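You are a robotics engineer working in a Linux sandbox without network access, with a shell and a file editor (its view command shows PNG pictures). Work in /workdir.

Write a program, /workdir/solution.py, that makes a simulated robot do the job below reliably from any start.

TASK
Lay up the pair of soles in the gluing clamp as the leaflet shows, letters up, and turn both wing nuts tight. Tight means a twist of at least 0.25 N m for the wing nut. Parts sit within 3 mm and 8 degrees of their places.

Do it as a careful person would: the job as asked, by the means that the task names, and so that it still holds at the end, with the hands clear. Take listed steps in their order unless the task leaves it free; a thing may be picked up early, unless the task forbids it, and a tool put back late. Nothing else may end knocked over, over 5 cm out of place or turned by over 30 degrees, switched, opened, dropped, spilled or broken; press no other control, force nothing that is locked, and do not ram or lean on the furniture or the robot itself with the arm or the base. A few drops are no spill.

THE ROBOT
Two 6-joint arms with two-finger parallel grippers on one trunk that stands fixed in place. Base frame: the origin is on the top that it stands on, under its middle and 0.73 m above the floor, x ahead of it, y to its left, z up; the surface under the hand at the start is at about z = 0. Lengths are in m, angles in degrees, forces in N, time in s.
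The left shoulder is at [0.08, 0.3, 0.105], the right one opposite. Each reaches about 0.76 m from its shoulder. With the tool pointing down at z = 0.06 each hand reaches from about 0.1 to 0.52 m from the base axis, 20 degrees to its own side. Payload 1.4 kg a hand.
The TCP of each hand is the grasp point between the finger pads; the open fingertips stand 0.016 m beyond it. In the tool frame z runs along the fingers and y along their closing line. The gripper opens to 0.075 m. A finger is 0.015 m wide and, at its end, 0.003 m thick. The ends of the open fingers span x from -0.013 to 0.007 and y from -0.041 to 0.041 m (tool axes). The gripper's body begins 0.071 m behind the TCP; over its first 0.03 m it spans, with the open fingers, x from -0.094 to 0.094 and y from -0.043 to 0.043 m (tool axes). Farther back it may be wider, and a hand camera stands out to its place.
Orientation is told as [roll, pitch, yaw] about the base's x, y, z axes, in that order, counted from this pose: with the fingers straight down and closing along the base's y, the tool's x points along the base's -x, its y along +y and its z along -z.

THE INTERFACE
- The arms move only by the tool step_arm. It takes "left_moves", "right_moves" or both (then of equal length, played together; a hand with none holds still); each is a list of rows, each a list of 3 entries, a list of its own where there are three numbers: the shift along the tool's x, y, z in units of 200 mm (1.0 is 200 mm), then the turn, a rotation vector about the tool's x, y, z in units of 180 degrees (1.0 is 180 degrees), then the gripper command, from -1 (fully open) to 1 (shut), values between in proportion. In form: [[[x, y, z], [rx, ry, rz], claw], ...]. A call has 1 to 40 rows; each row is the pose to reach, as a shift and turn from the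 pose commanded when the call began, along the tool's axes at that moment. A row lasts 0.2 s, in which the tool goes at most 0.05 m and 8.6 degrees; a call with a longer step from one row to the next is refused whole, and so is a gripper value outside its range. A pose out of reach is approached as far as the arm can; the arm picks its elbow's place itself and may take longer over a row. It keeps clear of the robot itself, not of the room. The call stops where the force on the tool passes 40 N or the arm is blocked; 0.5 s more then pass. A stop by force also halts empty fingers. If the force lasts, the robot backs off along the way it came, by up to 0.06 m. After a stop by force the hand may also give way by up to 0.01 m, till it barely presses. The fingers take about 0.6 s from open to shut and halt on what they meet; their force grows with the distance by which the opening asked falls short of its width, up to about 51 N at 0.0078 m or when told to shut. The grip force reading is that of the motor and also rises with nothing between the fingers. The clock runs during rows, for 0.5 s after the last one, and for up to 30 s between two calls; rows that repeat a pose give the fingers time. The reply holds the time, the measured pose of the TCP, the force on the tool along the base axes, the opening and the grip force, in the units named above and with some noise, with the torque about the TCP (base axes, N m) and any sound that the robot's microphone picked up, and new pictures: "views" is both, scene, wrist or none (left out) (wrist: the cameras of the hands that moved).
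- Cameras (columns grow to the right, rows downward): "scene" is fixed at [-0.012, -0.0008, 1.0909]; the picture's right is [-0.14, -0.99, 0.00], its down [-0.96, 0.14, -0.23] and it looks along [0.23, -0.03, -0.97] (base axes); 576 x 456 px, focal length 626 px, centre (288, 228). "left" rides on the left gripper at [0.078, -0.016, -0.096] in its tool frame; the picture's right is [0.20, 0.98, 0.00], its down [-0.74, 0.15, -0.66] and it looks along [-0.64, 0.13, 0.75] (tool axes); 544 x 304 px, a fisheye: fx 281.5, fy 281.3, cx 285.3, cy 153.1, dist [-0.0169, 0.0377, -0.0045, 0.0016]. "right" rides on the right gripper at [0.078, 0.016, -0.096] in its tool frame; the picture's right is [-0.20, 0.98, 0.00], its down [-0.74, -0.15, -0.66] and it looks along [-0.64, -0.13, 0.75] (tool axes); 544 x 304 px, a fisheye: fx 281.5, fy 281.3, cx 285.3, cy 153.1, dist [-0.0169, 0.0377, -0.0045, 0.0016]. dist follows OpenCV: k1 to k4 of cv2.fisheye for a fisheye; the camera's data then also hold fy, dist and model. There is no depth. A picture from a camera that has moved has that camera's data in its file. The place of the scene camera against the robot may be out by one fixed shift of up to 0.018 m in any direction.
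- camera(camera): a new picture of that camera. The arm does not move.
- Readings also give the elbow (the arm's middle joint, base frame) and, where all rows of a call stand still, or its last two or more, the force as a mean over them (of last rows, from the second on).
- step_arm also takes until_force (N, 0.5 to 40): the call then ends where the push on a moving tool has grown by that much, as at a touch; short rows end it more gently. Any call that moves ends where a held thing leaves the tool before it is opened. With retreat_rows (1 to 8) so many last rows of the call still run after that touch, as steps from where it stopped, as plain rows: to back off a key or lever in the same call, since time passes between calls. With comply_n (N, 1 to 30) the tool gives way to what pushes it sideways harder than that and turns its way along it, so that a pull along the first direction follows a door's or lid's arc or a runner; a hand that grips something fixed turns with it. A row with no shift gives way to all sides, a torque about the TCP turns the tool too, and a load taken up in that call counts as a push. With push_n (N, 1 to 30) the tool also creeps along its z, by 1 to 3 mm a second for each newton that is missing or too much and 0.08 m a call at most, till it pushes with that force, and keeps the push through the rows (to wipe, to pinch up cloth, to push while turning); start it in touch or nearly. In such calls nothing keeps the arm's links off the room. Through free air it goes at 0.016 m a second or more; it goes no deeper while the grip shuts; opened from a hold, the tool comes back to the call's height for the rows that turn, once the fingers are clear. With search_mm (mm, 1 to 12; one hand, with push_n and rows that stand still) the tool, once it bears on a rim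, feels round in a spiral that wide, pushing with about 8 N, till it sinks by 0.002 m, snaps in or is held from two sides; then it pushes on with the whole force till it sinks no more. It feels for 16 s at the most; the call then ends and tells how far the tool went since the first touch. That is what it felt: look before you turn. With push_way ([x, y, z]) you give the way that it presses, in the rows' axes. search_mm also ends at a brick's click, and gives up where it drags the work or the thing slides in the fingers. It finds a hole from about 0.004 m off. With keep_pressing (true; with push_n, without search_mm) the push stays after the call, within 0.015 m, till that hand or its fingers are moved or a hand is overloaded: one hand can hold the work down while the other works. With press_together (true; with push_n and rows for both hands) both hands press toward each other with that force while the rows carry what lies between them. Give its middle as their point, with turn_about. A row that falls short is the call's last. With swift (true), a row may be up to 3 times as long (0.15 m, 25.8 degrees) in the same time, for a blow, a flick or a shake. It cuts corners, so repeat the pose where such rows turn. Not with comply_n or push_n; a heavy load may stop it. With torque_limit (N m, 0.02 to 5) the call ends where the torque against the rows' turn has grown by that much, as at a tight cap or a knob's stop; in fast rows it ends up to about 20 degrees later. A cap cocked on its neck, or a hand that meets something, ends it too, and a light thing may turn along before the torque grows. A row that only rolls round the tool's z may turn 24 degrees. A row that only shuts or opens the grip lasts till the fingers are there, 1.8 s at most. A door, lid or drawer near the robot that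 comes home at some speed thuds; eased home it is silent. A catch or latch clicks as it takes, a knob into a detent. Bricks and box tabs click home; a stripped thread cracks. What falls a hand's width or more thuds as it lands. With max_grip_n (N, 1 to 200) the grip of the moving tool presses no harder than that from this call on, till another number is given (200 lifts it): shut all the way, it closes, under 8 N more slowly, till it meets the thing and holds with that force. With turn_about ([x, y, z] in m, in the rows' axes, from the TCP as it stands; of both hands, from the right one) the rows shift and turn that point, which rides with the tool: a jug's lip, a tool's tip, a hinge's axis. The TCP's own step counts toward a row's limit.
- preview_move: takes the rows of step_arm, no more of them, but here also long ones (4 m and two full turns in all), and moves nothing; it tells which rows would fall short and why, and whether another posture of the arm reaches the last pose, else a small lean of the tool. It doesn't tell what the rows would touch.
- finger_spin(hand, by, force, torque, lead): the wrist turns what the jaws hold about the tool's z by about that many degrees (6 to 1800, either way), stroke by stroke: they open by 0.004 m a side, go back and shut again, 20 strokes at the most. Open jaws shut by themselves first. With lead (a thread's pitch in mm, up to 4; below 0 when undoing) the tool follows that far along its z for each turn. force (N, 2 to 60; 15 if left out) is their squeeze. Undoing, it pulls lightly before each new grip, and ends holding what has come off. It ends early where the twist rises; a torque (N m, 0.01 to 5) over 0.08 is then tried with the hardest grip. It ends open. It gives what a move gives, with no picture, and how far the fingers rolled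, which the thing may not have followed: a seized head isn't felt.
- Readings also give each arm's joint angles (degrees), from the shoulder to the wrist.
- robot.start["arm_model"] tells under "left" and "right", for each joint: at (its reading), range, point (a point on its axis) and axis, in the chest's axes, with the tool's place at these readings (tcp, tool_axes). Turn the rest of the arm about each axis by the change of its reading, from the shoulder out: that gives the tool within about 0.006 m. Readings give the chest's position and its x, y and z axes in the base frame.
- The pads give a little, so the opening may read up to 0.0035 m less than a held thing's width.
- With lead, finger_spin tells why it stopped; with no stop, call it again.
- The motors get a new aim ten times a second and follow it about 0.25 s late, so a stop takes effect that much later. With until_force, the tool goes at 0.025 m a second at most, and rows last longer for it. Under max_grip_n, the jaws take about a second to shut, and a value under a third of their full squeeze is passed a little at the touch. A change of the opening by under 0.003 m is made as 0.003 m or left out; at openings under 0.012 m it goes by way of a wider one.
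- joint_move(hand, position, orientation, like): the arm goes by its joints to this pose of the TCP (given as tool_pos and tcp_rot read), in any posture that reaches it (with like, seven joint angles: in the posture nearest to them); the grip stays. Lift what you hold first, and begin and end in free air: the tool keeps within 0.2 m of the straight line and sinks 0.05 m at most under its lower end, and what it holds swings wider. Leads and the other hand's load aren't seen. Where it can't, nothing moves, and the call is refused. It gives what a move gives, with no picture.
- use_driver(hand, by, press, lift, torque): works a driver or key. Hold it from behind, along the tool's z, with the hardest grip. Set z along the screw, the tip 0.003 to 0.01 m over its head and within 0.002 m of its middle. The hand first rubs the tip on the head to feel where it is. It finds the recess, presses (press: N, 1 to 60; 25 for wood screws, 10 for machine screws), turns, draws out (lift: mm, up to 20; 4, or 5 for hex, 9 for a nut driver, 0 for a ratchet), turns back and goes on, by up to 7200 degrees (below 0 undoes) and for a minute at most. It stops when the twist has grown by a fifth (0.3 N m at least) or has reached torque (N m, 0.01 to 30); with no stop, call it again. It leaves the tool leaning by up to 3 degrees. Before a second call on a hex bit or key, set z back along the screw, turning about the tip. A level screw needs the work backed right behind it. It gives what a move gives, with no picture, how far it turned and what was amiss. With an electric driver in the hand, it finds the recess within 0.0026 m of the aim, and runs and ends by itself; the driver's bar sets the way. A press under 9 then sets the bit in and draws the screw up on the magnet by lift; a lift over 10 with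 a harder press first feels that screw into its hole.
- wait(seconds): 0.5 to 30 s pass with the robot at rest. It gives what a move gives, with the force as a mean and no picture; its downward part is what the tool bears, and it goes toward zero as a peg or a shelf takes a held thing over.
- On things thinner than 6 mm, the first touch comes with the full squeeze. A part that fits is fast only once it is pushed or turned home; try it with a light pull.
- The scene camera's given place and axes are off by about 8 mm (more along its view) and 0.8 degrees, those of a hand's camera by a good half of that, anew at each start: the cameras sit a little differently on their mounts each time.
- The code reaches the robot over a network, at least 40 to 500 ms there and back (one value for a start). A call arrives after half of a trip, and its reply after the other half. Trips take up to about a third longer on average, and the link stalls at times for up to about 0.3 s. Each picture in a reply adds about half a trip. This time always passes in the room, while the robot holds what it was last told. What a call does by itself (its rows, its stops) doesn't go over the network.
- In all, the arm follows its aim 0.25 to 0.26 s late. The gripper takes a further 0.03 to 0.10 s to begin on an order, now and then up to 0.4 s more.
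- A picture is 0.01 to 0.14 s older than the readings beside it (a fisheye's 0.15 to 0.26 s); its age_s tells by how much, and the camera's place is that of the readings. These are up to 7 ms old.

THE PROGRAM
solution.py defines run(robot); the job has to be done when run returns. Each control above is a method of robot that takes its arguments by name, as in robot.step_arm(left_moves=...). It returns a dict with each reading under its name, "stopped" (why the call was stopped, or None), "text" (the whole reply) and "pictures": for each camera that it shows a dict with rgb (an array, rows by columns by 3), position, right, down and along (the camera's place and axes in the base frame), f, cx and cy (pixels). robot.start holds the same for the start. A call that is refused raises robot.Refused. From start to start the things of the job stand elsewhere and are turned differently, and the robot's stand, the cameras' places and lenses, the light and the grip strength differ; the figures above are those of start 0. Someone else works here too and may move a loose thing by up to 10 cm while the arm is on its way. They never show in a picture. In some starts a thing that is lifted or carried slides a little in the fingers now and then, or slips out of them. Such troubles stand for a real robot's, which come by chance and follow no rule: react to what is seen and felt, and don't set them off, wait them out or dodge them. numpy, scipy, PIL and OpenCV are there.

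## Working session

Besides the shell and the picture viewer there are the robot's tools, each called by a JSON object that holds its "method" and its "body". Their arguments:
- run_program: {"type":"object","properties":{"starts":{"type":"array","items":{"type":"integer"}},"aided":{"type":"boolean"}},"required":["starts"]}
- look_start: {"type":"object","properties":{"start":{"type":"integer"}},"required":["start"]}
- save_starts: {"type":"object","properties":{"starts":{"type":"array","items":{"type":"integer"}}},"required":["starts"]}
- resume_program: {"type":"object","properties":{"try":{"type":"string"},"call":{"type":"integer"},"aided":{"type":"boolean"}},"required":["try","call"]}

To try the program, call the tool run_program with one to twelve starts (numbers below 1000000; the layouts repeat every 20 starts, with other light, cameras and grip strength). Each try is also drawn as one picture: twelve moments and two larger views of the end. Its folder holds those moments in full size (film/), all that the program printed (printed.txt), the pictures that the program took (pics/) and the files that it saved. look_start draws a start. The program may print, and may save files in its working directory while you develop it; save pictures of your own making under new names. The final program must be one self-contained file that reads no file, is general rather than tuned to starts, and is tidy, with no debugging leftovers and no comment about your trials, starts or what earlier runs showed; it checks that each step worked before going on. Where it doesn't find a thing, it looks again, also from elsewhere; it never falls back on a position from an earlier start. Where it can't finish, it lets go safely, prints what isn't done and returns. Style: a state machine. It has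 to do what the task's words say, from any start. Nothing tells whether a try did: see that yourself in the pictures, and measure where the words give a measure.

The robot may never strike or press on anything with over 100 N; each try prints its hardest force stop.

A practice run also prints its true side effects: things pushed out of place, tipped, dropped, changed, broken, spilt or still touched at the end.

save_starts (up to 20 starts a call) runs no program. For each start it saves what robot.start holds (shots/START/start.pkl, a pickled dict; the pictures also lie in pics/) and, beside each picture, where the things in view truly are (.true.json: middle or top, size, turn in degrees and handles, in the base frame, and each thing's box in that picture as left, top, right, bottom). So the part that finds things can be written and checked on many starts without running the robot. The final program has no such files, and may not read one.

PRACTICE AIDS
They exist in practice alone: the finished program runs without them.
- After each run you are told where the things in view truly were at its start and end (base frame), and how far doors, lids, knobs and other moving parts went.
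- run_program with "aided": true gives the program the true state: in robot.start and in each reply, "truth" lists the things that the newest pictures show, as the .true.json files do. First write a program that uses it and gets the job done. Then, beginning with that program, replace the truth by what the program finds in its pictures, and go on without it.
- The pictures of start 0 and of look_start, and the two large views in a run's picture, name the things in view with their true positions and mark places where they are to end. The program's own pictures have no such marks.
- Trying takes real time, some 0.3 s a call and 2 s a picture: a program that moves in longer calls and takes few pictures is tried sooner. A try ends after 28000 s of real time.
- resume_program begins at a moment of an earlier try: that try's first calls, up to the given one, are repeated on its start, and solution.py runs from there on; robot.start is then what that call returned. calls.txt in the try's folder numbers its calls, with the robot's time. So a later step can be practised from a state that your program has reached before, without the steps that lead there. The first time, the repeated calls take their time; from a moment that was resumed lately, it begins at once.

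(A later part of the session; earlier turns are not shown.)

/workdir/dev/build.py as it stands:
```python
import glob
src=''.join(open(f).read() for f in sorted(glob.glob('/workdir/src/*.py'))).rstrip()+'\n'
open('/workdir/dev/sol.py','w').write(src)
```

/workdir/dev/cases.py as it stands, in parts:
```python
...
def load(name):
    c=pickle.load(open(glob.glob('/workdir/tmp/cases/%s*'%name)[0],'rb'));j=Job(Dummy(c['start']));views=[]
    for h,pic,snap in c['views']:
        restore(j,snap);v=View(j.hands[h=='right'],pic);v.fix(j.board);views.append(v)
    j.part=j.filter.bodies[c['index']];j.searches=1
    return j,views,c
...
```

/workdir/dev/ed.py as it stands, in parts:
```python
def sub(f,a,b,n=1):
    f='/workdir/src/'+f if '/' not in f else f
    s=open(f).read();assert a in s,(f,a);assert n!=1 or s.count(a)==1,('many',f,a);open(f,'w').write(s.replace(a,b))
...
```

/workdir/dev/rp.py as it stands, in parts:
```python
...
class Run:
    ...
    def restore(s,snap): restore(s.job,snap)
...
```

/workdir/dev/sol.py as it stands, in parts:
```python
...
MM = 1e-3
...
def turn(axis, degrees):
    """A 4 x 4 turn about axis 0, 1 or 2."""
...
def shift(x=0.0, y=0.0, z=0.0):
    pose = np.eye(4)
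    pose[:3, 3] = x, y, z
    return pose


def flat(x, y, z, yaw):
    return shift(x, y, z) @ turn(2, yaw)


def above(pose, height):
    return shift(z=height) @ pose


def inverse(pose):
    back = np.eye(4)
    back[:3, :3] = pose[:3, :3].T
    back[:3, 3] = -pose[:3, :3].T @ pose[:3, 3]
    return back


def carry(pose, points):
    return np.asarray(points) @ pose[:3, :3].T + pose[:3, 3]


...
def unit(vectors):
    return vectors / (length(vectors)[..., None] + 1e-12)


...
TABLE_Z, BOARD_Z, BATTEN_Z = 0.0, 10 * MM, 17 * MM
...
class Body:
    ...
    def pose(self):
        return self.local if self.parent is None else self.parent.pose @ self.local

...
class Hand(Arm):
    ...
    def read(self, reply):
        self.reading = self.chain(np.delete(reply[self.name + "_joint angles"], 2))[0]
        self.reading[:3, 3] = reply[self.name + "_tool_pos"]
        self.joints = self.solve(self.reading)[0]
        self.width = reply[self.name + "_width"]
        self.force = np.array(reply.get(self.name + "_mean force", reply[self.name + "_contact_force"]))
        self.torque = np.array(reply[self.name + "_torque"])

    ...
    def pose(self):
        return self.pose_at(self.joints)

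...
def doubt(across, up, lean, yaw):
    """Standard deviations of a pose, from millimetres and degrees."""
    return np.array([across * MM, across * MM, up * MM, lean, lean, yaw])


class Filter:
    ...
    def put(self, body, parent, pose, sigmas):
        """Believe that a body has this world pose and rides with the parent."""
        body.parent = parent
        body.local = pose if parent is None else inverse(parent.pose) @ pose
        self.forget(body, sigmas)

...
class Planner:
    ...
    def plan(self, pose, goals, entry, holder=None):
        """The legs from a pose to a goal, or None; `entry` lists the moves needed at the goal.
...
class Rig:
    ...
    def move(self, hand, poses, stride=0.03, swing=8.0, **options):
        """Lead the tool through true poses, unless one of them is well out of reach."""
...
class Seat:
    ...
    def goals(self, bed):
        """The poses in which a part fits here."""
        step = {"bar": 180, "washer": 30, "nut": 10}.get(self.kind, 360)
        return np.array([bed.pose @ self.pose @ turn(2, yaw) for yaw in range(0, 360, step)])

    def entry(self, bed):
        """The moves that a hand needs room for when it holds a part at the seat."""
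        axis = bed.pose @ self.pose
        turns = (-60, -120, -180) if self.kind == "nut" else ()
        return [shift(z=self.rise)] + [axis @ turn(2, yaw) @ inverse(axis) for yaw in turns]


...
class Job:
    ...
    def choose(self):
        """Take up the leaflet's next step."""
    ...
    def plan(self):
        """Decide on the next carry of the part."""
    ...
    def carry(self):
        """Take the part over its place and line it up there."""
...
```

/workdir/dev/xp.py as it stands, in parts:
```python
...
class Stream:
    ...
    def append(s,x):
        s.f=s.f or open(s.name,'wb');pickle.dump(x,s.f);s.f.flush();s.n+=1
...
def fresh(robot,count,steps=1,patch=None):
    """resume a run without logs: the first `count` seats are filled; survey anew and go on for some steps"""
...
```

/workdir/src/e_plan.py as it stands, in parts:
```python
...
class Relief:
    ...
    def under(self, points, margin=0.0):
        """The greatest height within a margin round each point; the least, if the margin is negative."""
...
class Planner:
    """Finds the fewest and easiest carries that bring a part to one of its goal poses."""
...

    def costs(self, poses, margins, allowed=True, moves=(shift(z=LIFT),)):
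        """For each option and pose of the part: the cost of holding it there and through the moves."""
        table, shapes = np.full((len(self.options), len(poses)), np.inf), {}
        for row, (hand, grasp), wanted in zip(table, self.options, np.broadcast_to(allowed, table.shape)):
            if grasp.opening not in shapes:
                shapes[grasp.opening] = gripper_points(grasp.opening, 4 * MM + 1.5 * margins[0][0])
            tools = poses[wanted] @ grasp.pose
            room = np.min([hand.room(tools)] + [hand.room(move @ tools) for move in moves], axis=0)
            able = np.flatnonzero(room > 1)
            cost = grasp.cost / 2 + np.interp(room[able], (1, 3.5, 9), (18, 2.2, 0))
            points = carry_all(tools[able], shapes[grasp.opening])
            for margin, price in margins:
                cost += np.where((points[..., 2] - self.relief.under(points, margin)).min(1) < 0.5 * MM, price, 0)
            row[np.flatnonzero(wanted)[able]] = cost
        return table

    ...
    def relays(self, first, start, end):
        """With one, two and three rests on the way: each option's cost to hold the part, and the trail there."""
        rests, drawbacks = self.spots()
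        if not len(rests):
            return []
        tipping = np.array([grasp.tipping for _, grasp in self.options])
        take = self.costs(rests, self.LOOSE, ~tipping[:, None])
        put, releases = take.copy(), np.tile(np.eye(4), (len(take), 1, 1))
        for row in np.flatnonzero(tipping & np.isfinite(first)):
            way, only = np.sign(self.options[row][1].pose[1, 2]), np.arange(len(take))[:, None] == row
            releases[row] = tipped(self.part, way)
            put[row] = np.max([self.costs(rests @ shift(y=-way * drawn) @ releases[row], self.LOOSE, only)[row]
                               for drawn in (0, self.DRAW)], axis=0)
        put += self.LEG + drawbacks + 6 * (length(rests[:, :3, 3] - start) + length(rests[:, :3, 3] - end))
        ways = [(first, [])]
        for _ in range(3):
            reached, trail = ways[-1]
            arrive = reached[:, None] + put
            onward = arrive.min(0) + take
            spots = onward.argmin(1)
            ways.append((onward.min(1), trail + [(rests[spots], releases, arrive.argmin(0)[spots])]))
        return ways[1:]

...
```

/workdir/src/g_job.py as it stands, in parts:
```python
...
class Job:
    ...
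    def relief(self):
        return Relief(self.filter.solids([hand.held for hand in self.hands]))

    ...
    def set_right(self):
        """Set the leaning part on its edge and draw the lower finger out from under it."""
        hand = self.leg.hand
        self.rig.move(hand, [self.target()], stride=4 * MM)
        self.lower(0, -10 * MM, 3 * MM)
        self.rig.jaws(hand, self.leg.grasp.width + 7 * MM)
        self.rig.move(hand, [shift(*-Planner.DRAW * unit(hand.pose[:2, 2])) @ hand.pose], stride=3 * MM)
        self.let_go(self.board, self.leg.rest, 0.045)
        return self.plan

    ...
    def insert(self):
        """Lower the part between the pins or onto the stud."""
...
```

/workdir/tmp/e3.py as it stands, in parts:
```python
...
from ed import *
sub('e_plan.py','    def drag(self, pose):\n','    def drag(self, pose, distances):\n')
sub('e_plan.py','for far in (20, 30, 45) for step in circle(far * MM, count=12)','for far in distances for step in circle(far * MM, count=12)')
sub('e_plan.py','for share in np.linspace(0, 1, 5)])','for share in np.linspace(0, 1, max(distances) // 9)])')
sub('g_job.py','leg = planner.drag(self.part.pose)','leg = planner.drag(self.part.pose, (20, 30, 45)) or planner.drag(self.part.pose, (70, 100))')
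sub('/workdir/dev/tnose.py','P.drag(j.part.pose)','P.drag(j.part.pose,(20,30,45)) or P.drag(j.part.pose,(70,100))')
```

View /tmp/v.png

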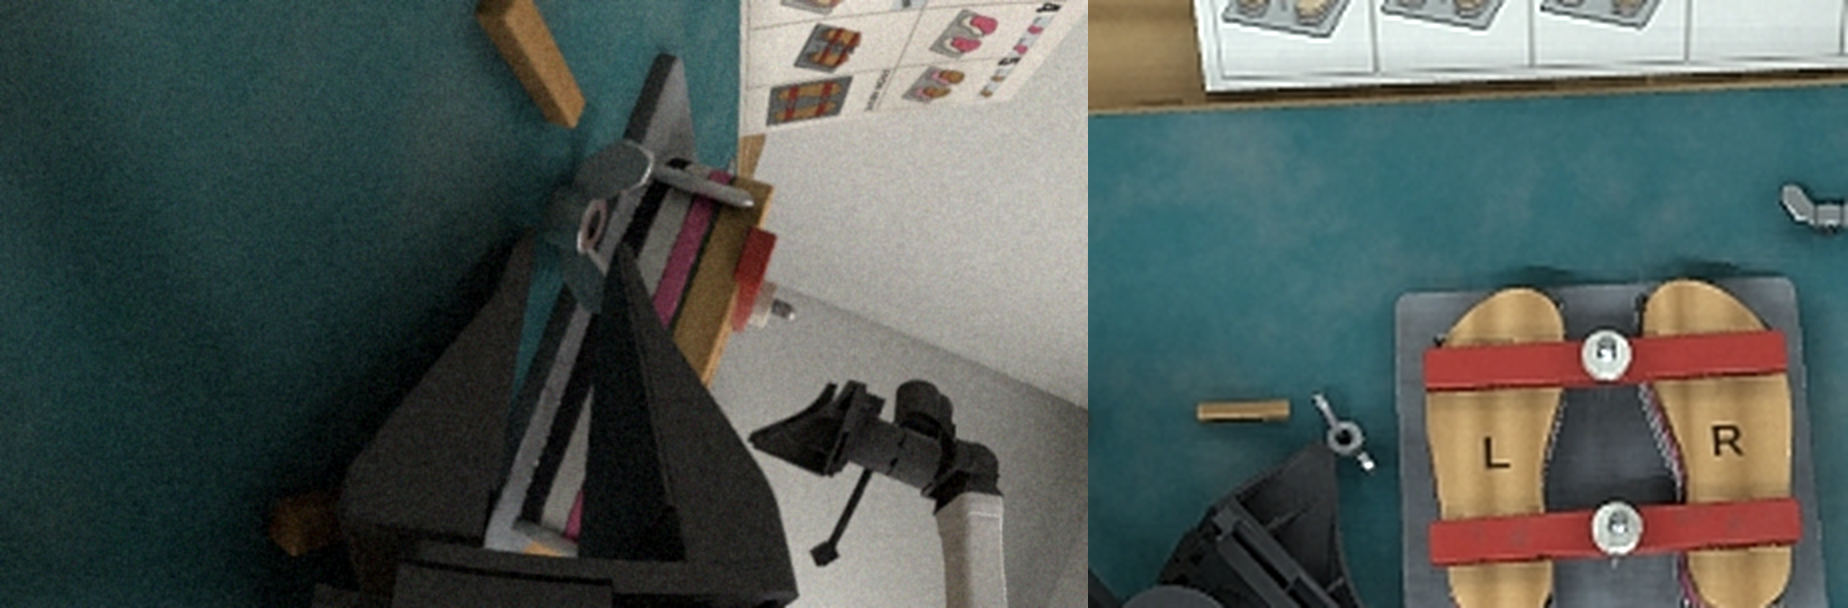

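```bash
cd /workdir && cat dev/ed.py && python3 - <<'E'
import sys; sys.path.insert(0,'dev')
from ed import *
sub('e_plan.py','''    def costs(self, poses, margins, allowed=True, moves=(shift(z=LIFT),)):
        """For each option and pose of the part: the cost of holding it there and through the moves."""
''','''    def costs(self, poses, margins, allowed=True, moves=(shift(z=LIFT),), sink=0.0):
        """For each option and pose of the part: the cost of holding it there and through the moves.

        The gripper has to stay clear of things even if it sinks by so much toward the board.
        """
''')
sub('e_plan.py','''            for margin, price in margins:
                cost += np.where((points[..., 2] - self.relief.under(points, margin)).min(1) < 0.5 * MM, price, 0)
''','''            heights = points[..., 2] - np.clip(points[..., 2] - BOARD_Z - MM, 0, sink)
            for margin, price in margins:
                cost += np.where((heights - self.relief.under(points, margin)).min(1) < 0.5 * MM, price, 0)
''')
sub('e_plan.py','''            put[row] = np.max([self.costs(rests @ shift(y=-way * drawn) @ releases[row], self.LOOSE, only)[row]
                               for drawn in (0, self.DRAW)], axis=0)
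''','''            stages = [rests @ shift(y=-way * drawn) @ releases[row] for drawn in np.linspace(0, self.DRAW, 3)]
            put[row] = np.max([self.costs(stage, self.LOOSE, only, sink=8 * MM)[row] for stage in stages], axis=0)
''')
sub('g_job.py','''        self.rig.move(hand, [shift(*-Planner.DRAW * unit(hand.pose[:2, 2])) @ hand.pose], stride=3 * MM)
''','''        drawn = shift(*-Planner.DRAW * unit(hand.pose[:2, 2])) @ hand.pose
        self.rig.move(hand, [drawn], stride=3 * MM, until_force=20)
''')
E
python3 dev/build.py; cat dev/tnose.py; cat dev/tend.py | head -40
```

```text
def sub(f,a,b,n=1):
    f='/workdir/src/'+f if '/' not in f else f
    s=open(f).read();assert a in s,(f,a);assert n!=1 or s.count(a)==1,('many',f,a);open(f,'w').write(s.replace(a,b))
def cut(f,a,b,new):
    """replace from the start of a up to (not including) b"""
    f='/workdir/src/'+f if '/' not in f else f
    s=open(f).read();i=s.index(a);j=s.index(b,i+1) if b else len(s);open(f,'w').write(s[:i]+new+s[j:])
from rp import *
import sys,time
r=Run(sys.argv[1]);steps=pickle.load(open(r.dir+'/steps.pkl','rb'));keys=sorted(steps)
r.restore(steps[keys[13]]);j=r.job;j.choose();print(j.seat.name,fmt(j.bed.pose),fmt(j.board.pose))
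rng=np.random.default_rng(0);n={'plan':0,'drag':0,'none':0}
def nose(x,y,yaw,t): 
    p=flat(x,y,0,yaw)@turn(0,t)@shift(z=-.0115);return above(p,BOARD_Z-carry(p,j.part.points)[:,2].min())
cases=[(.417,-.202,y,t) for y in (76,-104) for t in (110,120)]+[(rng.uniform(.38,.47),rng.uniform(-.35,.25),rng.uniform(0,360),rng.choice([90,110,120])) for _ in range(int(sys.argv[2]))]
for c in cases:
    j.filter.put(j.part,j.board,nose(*c),doubt(1,1,1,1));t=time.time()
    P=Planner(j.options,j.filter,j.board,j.part);legs=P.plan(j.part.pose,j.seat.goals(j.bed),j.seat.entry(j.bed))
    leg=None if legs else P.drag(j.part.pose,(20,30,45)) or P.drag(j.part.pose,(70,100));k='plan' if legs else 'drag' if leg else 'none';n[k]+=1
    if k!='plan': print(np.round(c,3),k,leg and np.round((leg.target-j.part.pose)[:2,3]*1e3),'%.1fs'%(time.time()-t),flush=True)
print(n)
from tsurv import *
for n in SURV[int(sys.argv[1])::2]:
    j,views,ref=loads(n,1);t=time.time();j.find_parts(views);flat_lost=[p.name for p in j.parts if not p.known];j.find_parts(views,8)
    def err(p):
        per={'bar':180,'washer':1,'nut':180 if tilt(p.pose)<30 else 360}.get(p.kind,360)
        return min([(length((p.pose-r)[:3,3])*1e3+abs(wrap(heading(p.pose)-heading(r),per))/3+abs(tilt(p.pose)-tilt(r))/3) for q,r in zip(j.parts,ref) if (q.kind,q.side)==(p.kind,p.side) and r is not None],default=0)
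    print(n,'%.0fs'%(time.time()-t),'lean for',flat_lost,'lost',[p.name for p in j.parts if not p.known],'bad',[(p.name,round(err(p)),fmt(p.pose)) for p in j.parts if p.known and err(p)>10],flush=True)
```

```bash
cd /workdir/dev && export OMP_NUM_THREADS=1 OPENBLAS_NUM_THREADS=1 && cat > tsink.py <<'E'
from rp import *
import sys,time,sol
r=Run(sys.argv[1]);steps=pickle.load(open(r.dir+'/steps.pkl','rb'));keys=sorted(steps)
real=Planner.costs
def costs0(self,poses,margins,allowed=True,moves=(shift(z=Planner.LIFT),),sink=0): return real(self,poses,margins,allowed,moves,0)
for k,N in ((13,10),(10,4),(8,4),(6,3),(2,3)):
    r.restore(steps[keys[k]]);j=r.job;j.choose();rng=np.random.default_rng(k)
    for _ in range(N):
        p=j.board.pose@flat(rng.uniform(.04,.1),rng.uniform(-.3,.3),0,rng.uniform(0,360))@turn(0,rng.choice([90,-90]))
        p=above(p,BOARD_Z-carry(p,j.part.points)[:,2].min());out=[]
        j.filter.put(j.part,j.board,p,doubt(1,1,1,1))
        for c in (costs0,real):
            Planner.costs=c;t=time.time()
            legs=Planner(j.options,j.filter,j.board,j.part).plan(p,j.seat.goals(j.bed),j.seat.entry(j.bed))
            out.append('%s %.1fs'%(legs and (len(legs),np.round(carry(inverse(j.board.pose),legs[0].rest[:3,3])*1e3).tolist()),time.time()-t))
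        print(j.seat.name,*out,sep=' | ',flush=True)
E
(python3 tsink.py 034_start339 > /tmp/a.txt 2>&1 &) ; python3 tsink.py 041_start609 > /tmp/b.txt 2>&1; sleep 20; cat /tmp/a.txt /tmp/b.txt
```

```text
heel nut | (2, [-48.0, 155.0, 10.0]) 1.1s | (2, [145.0, -26.0, 10.0]) 1.0s
heel nut | (2, [-48.0, 181.0, 10.0]) 1.3s | (2, [-48.0, 155.0, 10.0]) 1.3s
heel nut | (2, [-48.0, 155.0, 10.0]) 1.3s | (2, [145.0, -26.0, 10.0]) 1.1s
heel nut | (2, [48.0, -207.0, 10.0]) 1.1s | (2, [73.0, -232.0, 10.0]) 1.0s
heel nut | (2, [97.0, -103.0, 10.0]) 1.1s | (2, [97.0, -103.0, 10.0]) 1.1s
heel nut | (2, [48.0, -0.0, 10.0]) 1.3s | (2, [48.0, -0.0, 10.0]) 1.3s
heel nut | (2, [-48.0, 155.0, 10.0]) 1.2s | (2, [145.0, -26.0, 10.0]) 1.0s
heel nut | (2, [73.0, -258.0, 10.0]) 1.1s | (2, [73.0, -258.0, 10.0]) 1.1s
heel nut | (2, [73.0, -207.0, 10.0]) 1.4s | (2, [73.0, -207.0, 10.0]) 1.4s
heel nut | (2, [145.0, -26.0, 10.0]) 1.1s | (2, [145.0, -26.0, 10.0]) 1.1s
toe washer | (2, [73.0, -155.0, 10.0]) 5.1s | (2, [73.0, -155.0, 10.0]) 5.3s
toe washer | (2, [48.0, -181.0, 10.0]) 5.5s | (2, [48.0, -181.0, 10.0]) 5.6s
toe washer | (2, [97.0, 26.0, 10.0]) 4.8s | (2, [97.0, 26.0, 10.0]) 4.7s
toe washer | (2, [97.0, 52.0, 10.0]) 5.4s | (2, [97.0, 52.0, 10.0]) 5.3s
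toe bar | (2, [-51.0, 175.0, 17.0]) 1.9s | (2, [-51.0, 175.0, 17.0]) 1.9s
toe bar | (2, [97.0, 77.0, 10.0]) 1.7s | (2, [48.0, -129.0, 10.0]) 1.7s
toe bar | (2, [48.0, -207.0, 10.0]) 1.7s | (2, [48.0, -207.0, 10.0]) 1.7s
toe bar | (2, [48.0, -181.0, 10.0]) 3.1s | (2, [48.0, -181.0, 10.0]) 3.6s
left pad | (2, [-48.0, 207.0, 10.0]) 3.0s | (2, [-48.0, 207.0, 10.0]) 3.3s
left pad | (2, [-36.0, 175.0, 17.0]) 1.9s | (2, [-36.0, 175.0, 17.0]) 1.7s
left pad | (2, [-48.0, 207.0, 10.0]) 4.0s | (2, [-48.0, 207.0, 10.0]) 4.0s
left midsole | (2, [-36.0, -175.0, 17.0]) 3.2s | (2, [-36.0, -175.0, 17.0]) 3.4s
left midsole | (2, [-36.0, 175.0, 17.0]) 2.5s | (2, [-36.0, 175.0, 17.0]) 2.4s
left midsole | (2, [-66.0, 175.0, 17.0]) 1.9s | (2, [-66.0, 175.0, 17.0]) 1.9s
heel nut | (2, [48.0, 129.0, 10.0]) 1.1s | (2, [73.0, 77.0, 10.0]) 1.0s
heel nut | (2, [-48.0, 181.0, 10.0]) 1.2s | (2, [73.0, 103.0, 10.0]) 1.2s
heel nut | (2, [48.0, 129.0, 10.0]) 1.1s | (2, [73.0, 77.0, 10.0]) 1.1s
heel nut | (2, [73.0, -232.0, 10.0]) 1.2s | (2, [73.0, -232.0, 10.0]) 1.1s
heel nut | (2, [121.0, -103.0, 10.0]) 1.0s | (2, [121.0, -103.0, 10.0]) 1.0s
heel nut | (2, [73.0, -0.0, 10.0]) 1.3s | (2, [73.0, -0.0, 10.0]) 1.3s
heel nut | (2, [48.0, 129.0, 10.0]) 1.0s | (2, [73.0, 77.0, 10.0]) 1.0s
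heel nut | (2, [73.0, -232.0, 10.0]) 1.2s | (2, [73.0, -232.0, 10.0]) 1.1s
heel nut | (2, [73.0, -207.0, 10.0]) 1.3s | (2, [73.0, -207.0, 10.0]) 1.4s
heel nut | (2, [121.0, -103.0, 10.0]) 1.1s | (2, [121.0, -103.0, 10.0]) 1.3s
toe washer | (2, [48.0, -103.0, 10.0]) 5.0s | (2, [48.0, -103.0, 10.0]) 4.9s
toe washer | (2, [48.0, -181.0, 10.0]) 5.3s | (2, [48.0, -181.0, 10.0]) 5.3s
toe washer | (2, [48.0, -103.0, 10.0]) 4.8s | (2, [48.0, -103.0, 10.0]) 4.6s
toe washer | (2, [97.0, 181.0, 10.0]) 5.3s | (2, [24.0, -103.0, 10.0]) 5.4s
toe bar | (2, [-36.0, 175.0, 17.0]) 1.9s | (2, [-36.0, 175.0, 17.0]) 1.9s
toe bar | (2, [48.0, -155.0, 10.0]) 1.8s | (2, [-36.0, -175.0, 17.0]) 1.8s
toe bar | (2, [48.0, -207.0, 10.0]) 1.9s | (2, [48.0, -207.0, 10.0]) 2.0s
toe bar | (2, [48.0, -155.0, 10.0]) 3.0s | (2, [-24.0, -103.0, 10.0]) 3.2s
left pad | (2, [48.0, -232.0, 10.0]) 3.6s | (2, [48.0, -232.0, 10.0]) 3.4s
left pad | (2, [48.0, -232.0, 10.0]) 2.1s | (2, [48.0, -232.0, 10.0]) 1.9s
left pad | (2, [-51.0, -175.0, 17.0]) 4.2s | (2, [-51.0, -175.0, 17.0]) 4.2s
left midsole | (2, [-36.0, -175.0, 17.0]) 3.3s | (2, [-36.0, -175.0, 17.0]) 3.7s
left midsole | (2, [-51.0, -175.0, 17.0]) 2.7s | (2, [-51.0, -175.0, 17.0]) 2.5s
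left midsole | (2, [-48.0, -361.0, 17.0]) 2.1s | (2, [-48.0, -361.0, 17.0]) 2.0s
```

```bash
cd /workdir && sed -n 415,447p runs/045_start616/calls.txt; cat runs/045_start616/printed.txt; ls runs/045_start616/pics | grep png | awk -F_ '$1>=460 && $1<=510' | tr '\n' ' '
```

```text
415 719.4 s step_arm
416 720.5 s step_arm
417 722.6 s step_arm
418 722.7 s camera
419 726.1 s step_arm
420 726.3 s camera
421 734.1 s step_arm
422 734.3 s camera
423 736.8 s step_arm
424 738.9 s step_arm
425 743.0 s step_arm
426 744.6 s step_arm
427 746.8 s step_arm
428 749.2 s step_arm
429 749.4 s camera
430 752.8 s step_arm
431 753.0 s camera
432 756.4 s step_arm
433 756.6 s camera
434 760.0 s step_arm
435 760.2 s camera
436 770.4 s step_arm
437 777.6 s step_arm
438 777.7 s camera
439 779.6 s step_arm
440 779.8 s camera
441 781.5 s step_arm
442 782.8 s step_arm
443 784.0 s step_arm
444 785.7 s step_arm
445 790.8 s step_arm
446 790.9 s camera
447 792.8 s step_arm
The bar slipped out of the fingers
The nut slipped out of the fingers
No way found to carry the nut
The soles are laid up and both wing nuts are tight
463_right.png 465_right.png 467_right.png 475_right.png 477_right.png 479_right.png 481_right.png 485_left.png 487_left.png 493_left.png 506_right.png 508_right.png 
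```

```bash
cd /workdir && cat > solution.py <<'E'
import os; os.environ['OMP_NUM_THREADS']=os.environ['OPENBLAS_NUM_THREADS']='1'
import sys; sys.path.insert(0,'/workdir/dev')
from xp import *
def run(robot): fresh(robot,12,2)
E
```

```text
(no output)
```

{"method": "resume_program", "body": {"try": "045_start616", "call": 435}}

```text
start 616: the program ran to its end; ended at 1482 s after 272 calls; force stops 0; side effects: none; picture: runs/049_start616/film.png
truly, at the start (base frame, m): steel clamp bed middle [0.293, -0.116, 0.049], turned -90.0 degrees; black left outsole middle [0.291, 0.058, 0.021], turned -3.0 degrees; white left midsole middle [0.291, -0.292, 0.022], turned 2.0 degrees; pink left footbed middle [0.291, 0.156, 0.021], turned -2.0 degrees; left wooden pressure pad middle [0.452, 0.212, 0.019], turned 90.0 degrees; black right outsole middle [0.291, -0.485, 0.021], turned 3.0 degrees; white right midsole middle [0.291, 0.257, 0.022], turned -2.0 degrees; pink right footbed middle [0.291, -0.387, 0.021], turned 2.0 degrees; right wooden pressure pad middle [0.452, -0.444, 0.019], turned -90.0 degrees; red clamp bar middle [0.48, -0.011, 0.015], turned -90.0 degrees; white nylon washer middle [0.405, -0.174, 0.014], turned -90.0 degrees; red clamp bar middle [0.48, -0.221, 0.015], turned -90.0 degrees; white nylon washer middle [0.402, 0.092, 0.014], turned -40.0 degrees; wing nut middle [0.414, -0.053, 0.019], turned 47.0 degrees; wing nut middle [0.428, -0.233, 0.019], turned 89.0 degrees; teal work board middle [0.343, -0.116, 0.009], turned -90.0 degrees
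truly, at the end (base frame, m): steel clamp bed middle [0.293, -0.116, 0.049], turned -90.0 degrees; black left outsole middle [0.292, -0.065, 0.022], turned 0.0 degrees; white left midsole middle [0.292, -0.065, 0.03], turned 0.0 degrees; pink left footbed middle [0.292, -0.065, 0.039], turned 0.0 degrees; left wooden pressure pad middle [0.293, -0.065, 0.052], turned 0.0 degrees; black right outsole middle [0.291, -0.169, 0.022], turned -2.0 degrees; white right midsole middle [0.291, -0.168, 0.03], turned -1.0 degrees; pink right footbed middle [0.292, -0.168, 0.039], turned -1.0 degrees; right wooden pressure pad middle [0.293, -0.169, 0.052], turned 0.0 degrees; red clamp bar middle [0.251, -0.116, 0.062], turned -90.0 degrees; white nylon washer middle [0.334, -0.116, 0.071], turned 56.0 degrees; red clamp bar middle [0.334, -0.116, 0.062], turned 90.0 degrees; white nylon washer middle [0.251, -0.116, 0.071], turned 90.0 degrees; wing nut middle [0.335, -0.117, 0.087], turned -97.0 degrees; wing nut middle [0.251, -0.116, 0.087], turned -173.0 degrees; teal work board middle [0.343, -0.116, 0.009], turned -90.0 degrees
[270] The soles are laid up and both wing nuts are tight
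```

```bash
cd /workdir && cp bak/solution_045.py solution.py; grep -v ' fit \|cand' runs/049*/trace.txt | cut -c1-200
```

```text
[34] survey: bed (299.8 -115.3 10.0 | yaw 0.1 tilt 0.0) board (349.5 -115.0 -0.0 | yaw -0.1 tilt 0.1) 
     nut (416.7 -16.5 19.1 | yaw 35.3 tilt 88.5) 
     nut (425.0 -232.4 16.5 | yaw 88.4 tilt 88.0)
[34] survey -> choose
[34] t=826 wall 51
[34] ## Step: toe nut
[34] leg left relay grasp (-3.2 17.3 5.5 | yaw -165.0 tilt 90.0) to (229.2 13.1 19.6 | yaw 29.9 tilt 30.1)
[43] grip width 10.3 inhand (-3.4 17.1 5.5 | yaw -165.1 tilt 90.0)
[45] carry -> set_right
[54] set_right -> plan
[54] leg right final grasp (-0.0 0.0 18.5 | yaw 0.0 tilt 0.0) to (341.8 -114.8 82.8 | yaw 100.1 tilt 0.0)
[64] grip width 15.6 inhand (-1.1 0.2 17.4 | yaw 0.0 tilt 0.8)
[76] insert -> start_thread
[76] start_thread -> run_down
[77] ## stroke 0 180 z -2.6 [-0.01 -0.08  0.04] [ 1.7 -0.2  6.4]
[82] ## stroke 1 180 z -3.7 [-0.19  0.1   0.03] [2.9 0.5 7.2]
[87] ## stroke 2 180 z -2.6 [-0.07 -0.05  0.07] [3.1 0.7 1.3]
[93] ## stroke 3 179 z -1.9 [-0.04 -0.02  0.11] [ 3.2  1.2 -0.1]
[98] ## stroke 4 180 z -3.3 [-0.14 -0.05  0.  ] [-2.1  0.2  0.5]
[103] ## stroke 5 180 z -3.2 [-0.58  0.08  0.09] [4.  3.7 0.1]
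[109] ## stroke 6 180 z -2.9 [-0.7   0.23  0.12] [6.4 4.5 0.9]
[114] ## stroke 7 180 z -4.1 [-0.3  -0.07  0.05] [3.5 2.1 0.4]
[119] ## stroke 8 180 z -5.2 [-0.45 -0.04  0.03] [2.  1.9 1.3]
[125] ## stroke 9 180 z -5.9 [-0.36  0.22  0.1 ] [3.4 2.3 0.9]
[130] ## stroke 10 180 z -6.7 [-0.54  0.21  0.06] [4.2 4.2 1. ]
[135] ## stroke 11 180 z -6.8 [-0.64  0.16  0.07] [2.  2.9 0.8]
[141] STOP stopped in row 16 (right hand): the torque grew by the amount asked; the commanded pose is now the measured one
[141] run_down -> tighten
[145] ## tighten 12 177 [-0.2   0.36  0.42] [5.5 1.4 3.8]
[145] tighten -> regrip
[145] ## stroke 12 177 z -7.5 [-0.2   0.36  0.42] [5.5 1.4 3.8]
[149] regrip -> tighten
[150] STOP stopped in row 4 (right hand): the torque grew by the amount asked; the commanded pose is now the measured one
[152] STOP stopped in row 26 (right hand): the torque grew by the amount asked; the commanded pose is now the measured one
[153] ## tighten 13 43 [-0.48 -0.75  1.12] [-3.1  5.9 -0.4]
[153] tighten -> release
[155] release -> choose
[155] t=1181 wall 587
[155] ## Step: heel nut
[155] leg right relay grasp (1.0 16.0 5.5 | yaw 180.0 tilt 90.0) to (422.2 -243.4 19.0 | yaw 150.0 tilt 30.0)
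[163] grip width 10.3 inhand (1.2 15.9 5.5 | yaw -179.8 tilt 90.2)
[165] carry -> set_right
[174] set_right -> plan
[174] leg right final grasp (0.0 -0.0 18.5 | yaw 180.0 tilt 0.0) to (258.5 -115.1 83.0 | yaw -70.0 tilt 0.1)
[183] grip width 15.6 inhand (-0.4 0.3 18.5 | yaw 179.8 tilt 0.9)
[197] insert -> start_thread
[197] start_thread -> run_down
[198] ## stroke 0 180 z 1.9 [-0.04  0.    0.06] [ 0.4 -1.5  4. ]
[203] ## stroke 1 180 z -2.2 [-0.07 -0.1   0.05] [1.8 0.4 6.4]
[208] ## stroke 2 180 z -2.7 [-0.09  0.08  0.04] [1.9 2.2 0.9]
[214] ## stroke 3 180 z -2.8 [-0.13  0.08  0.06] [2.8 2.1 1.1]
[219] ## stroke 4 180 z -2.4 [-0.08 -0.03  0.01] [-0.5  0.1  1.1]
[224] ## stroke 5 180 z -3.7 [-0.14 -0.05  0.03] [-2.6 -0.9 -1. ]
[230] ## stroke 6 180 z -3.7 [-0.51  0.24  0.05] [3.6 2.6 2. ]
[235] ## stroke 7 180 z -4.5 [-0.52  0.39  0.05] [3.9 4.  3. ]
[240] ## stroke 8 179 z -4.7 [-0.19  0.02  0.08] [2.9 1.9 0.9]
[246] ## stroke 9 180 z -6.6 [-0.68  0.41  0.06] [4.3 3.1 3.2]
[251] ## stroke 10 180 z -6.3 [-0.47  0.34  0.08] [3.3 2.  3.5]
[256] ## stroke 11 179 z -7.3 [-0.27  0.14  0.12] [-0.4 -0.1 -0.3]
[262] STOP stopped in row 6 (right hand): the torque grew by the amount asked; the commanded pose is now the measured one
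[262] run_down -> tighten
[263] STOP stopped in row 25 (right hand): the torque grew by the amount asked; the commanded pose is now the measured one
[265] STOP stopped in row 33 (right hand): the torque grew by the amount asked; the commanded pose is now the measured one
[266] ## tighten 12 120 [-0.74  0.28  0.81] [3.8 5.6 3.9]
[266] tighten -> release
[268] release -> choose
[268] t=1475 wall 1111
[268] ## Step: heel nut
[268] choose -> finish
[270] ## The soles are laid up and both wing nuts are tight
[270] finish -> None
[270] wall 1113s clock 1481.7 cpu 31
```

```bash
cd /workdir && python3 dev/build.py && cp dev/sol.py solution.py && cp solution.py bak/solution_050.py && diff bak/solution_045.py solution.py; awk 'length>120' solution.py | wc -l; python3 -m pyflakes solution.py 2>&1 | head; grep -n -i 'open(\|import \|start [0-9]\|trial\|debug\|truth' solution.py; python3 - <<'E'
import ast,re
s=open('/workdir/solution.py').read()
t=ast.parse(s)
names=[n.name for n in ast.walk(t) if isinstance(n,(ast.FunctionDef,ast.ClassDef))]
for n in ast.walk(t):
    if isinstance(n,ast.Assign):
        for x in n.targets:
            for y in ast.walk(x):
                if isinstance(y,ast.Name) and y.id.isupper(): names.append(y.id)
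print([n for n in set(names) if len(re.findall(r'\b'+n+r'\b',s))<2])
E
```

```text
1135,1136c1135,1139
<     def costs(self, poses, margins, allowed=True, moves=(shift(z=LIFT),)):
<         """For each option and pose of the part: the cost of holding it there and through the moves."""
---
>     def costs(self, poses, margins, allowed=True, moves=(shift(z=LIFT),), sink=0.0):
>         """For each option and pose of the part: the cost of holding it there and through the moves.
> 
>         The gripper has to stay clear of things even if it sinks by so much toward the board.
>         """
1145a1149
>             heights = points[..., 2] - np.clip(points[..., 2] - BOARD_Z - MM, 0, sink)
1147c1151
<                 cost += np.where((points[..., 2] - self.relief.under(points, margin)).min(1) < 0.5 * MM, price, 0)
---
>                 cost += np.where((heights - self.relief.under(points, margin)).min(1) < 0.5 * MM, price, 0)
1204,1205c1208,1209
<             put[row] = np.max([self.costs(rests @ shift(y=-way * drawn) @ releases[row], self.LOOSE, only)[row]
<                                for drawn in (0, self.DRAW)], axis=0)
---
>             stages = [rests @ shift(y=-way * drawn) @ releases[row] for drawn in np.linspace(0, self.DRAW, 3)]
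>             put[row] = np.max([self.costs(stage, self.LOOSE, only, sink=8 * MM)[row] for stage in stages], axis=0)
1216c1220
<     def drag(self, pose):
---
>     def drag(self, pose, distances):
1222c1226
<         ways = np.array([shift(*step) for far in (20, 30, 45) for step in circle(far * MM, count=12)])
---
>         ways = np.array([shift(*step) for far in distances for step in circle(far * MM, count=12)])
1229c1233
<             stages = np.array([shift(*share * way[:3, 3]) for share in np.linspace(0, 1, 5)])
---
>             stages = np.array([shift(*share * way[:3, 3]) for share in np.linspace(0, 1, max(distances) // 9)])
1752c1756
<         leg = planner.drag(self.part.pose)
---
>         leg = planner.drag(self.part.pose, (20, 30, 45)) or planner.drag(self.part.pose, (70, 100))
1888c1892,1893
<         self.rig.move(hand, [shift(*-Planner.DRAW * unit(hand.pose[:2, 2])) @ hand.pose], stride=3 * MM)
---
>         drawn = shift(*-Planner.DRAW * unit(hand.pose[:2, 2])) @ hand.pose
>         self.rig.move(hand, [drawn], stride=3 * MM, until_force=20)
0
python3.13: No module named pyflakes
9:import itertools
11:import cv2
12:import numpy as np
13:from scipy.interpolate import CubicSpline
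14:from scipy.ndimage import gaussian_filter1d
15:from scipy.spatial.transform import Rotation
[]
```

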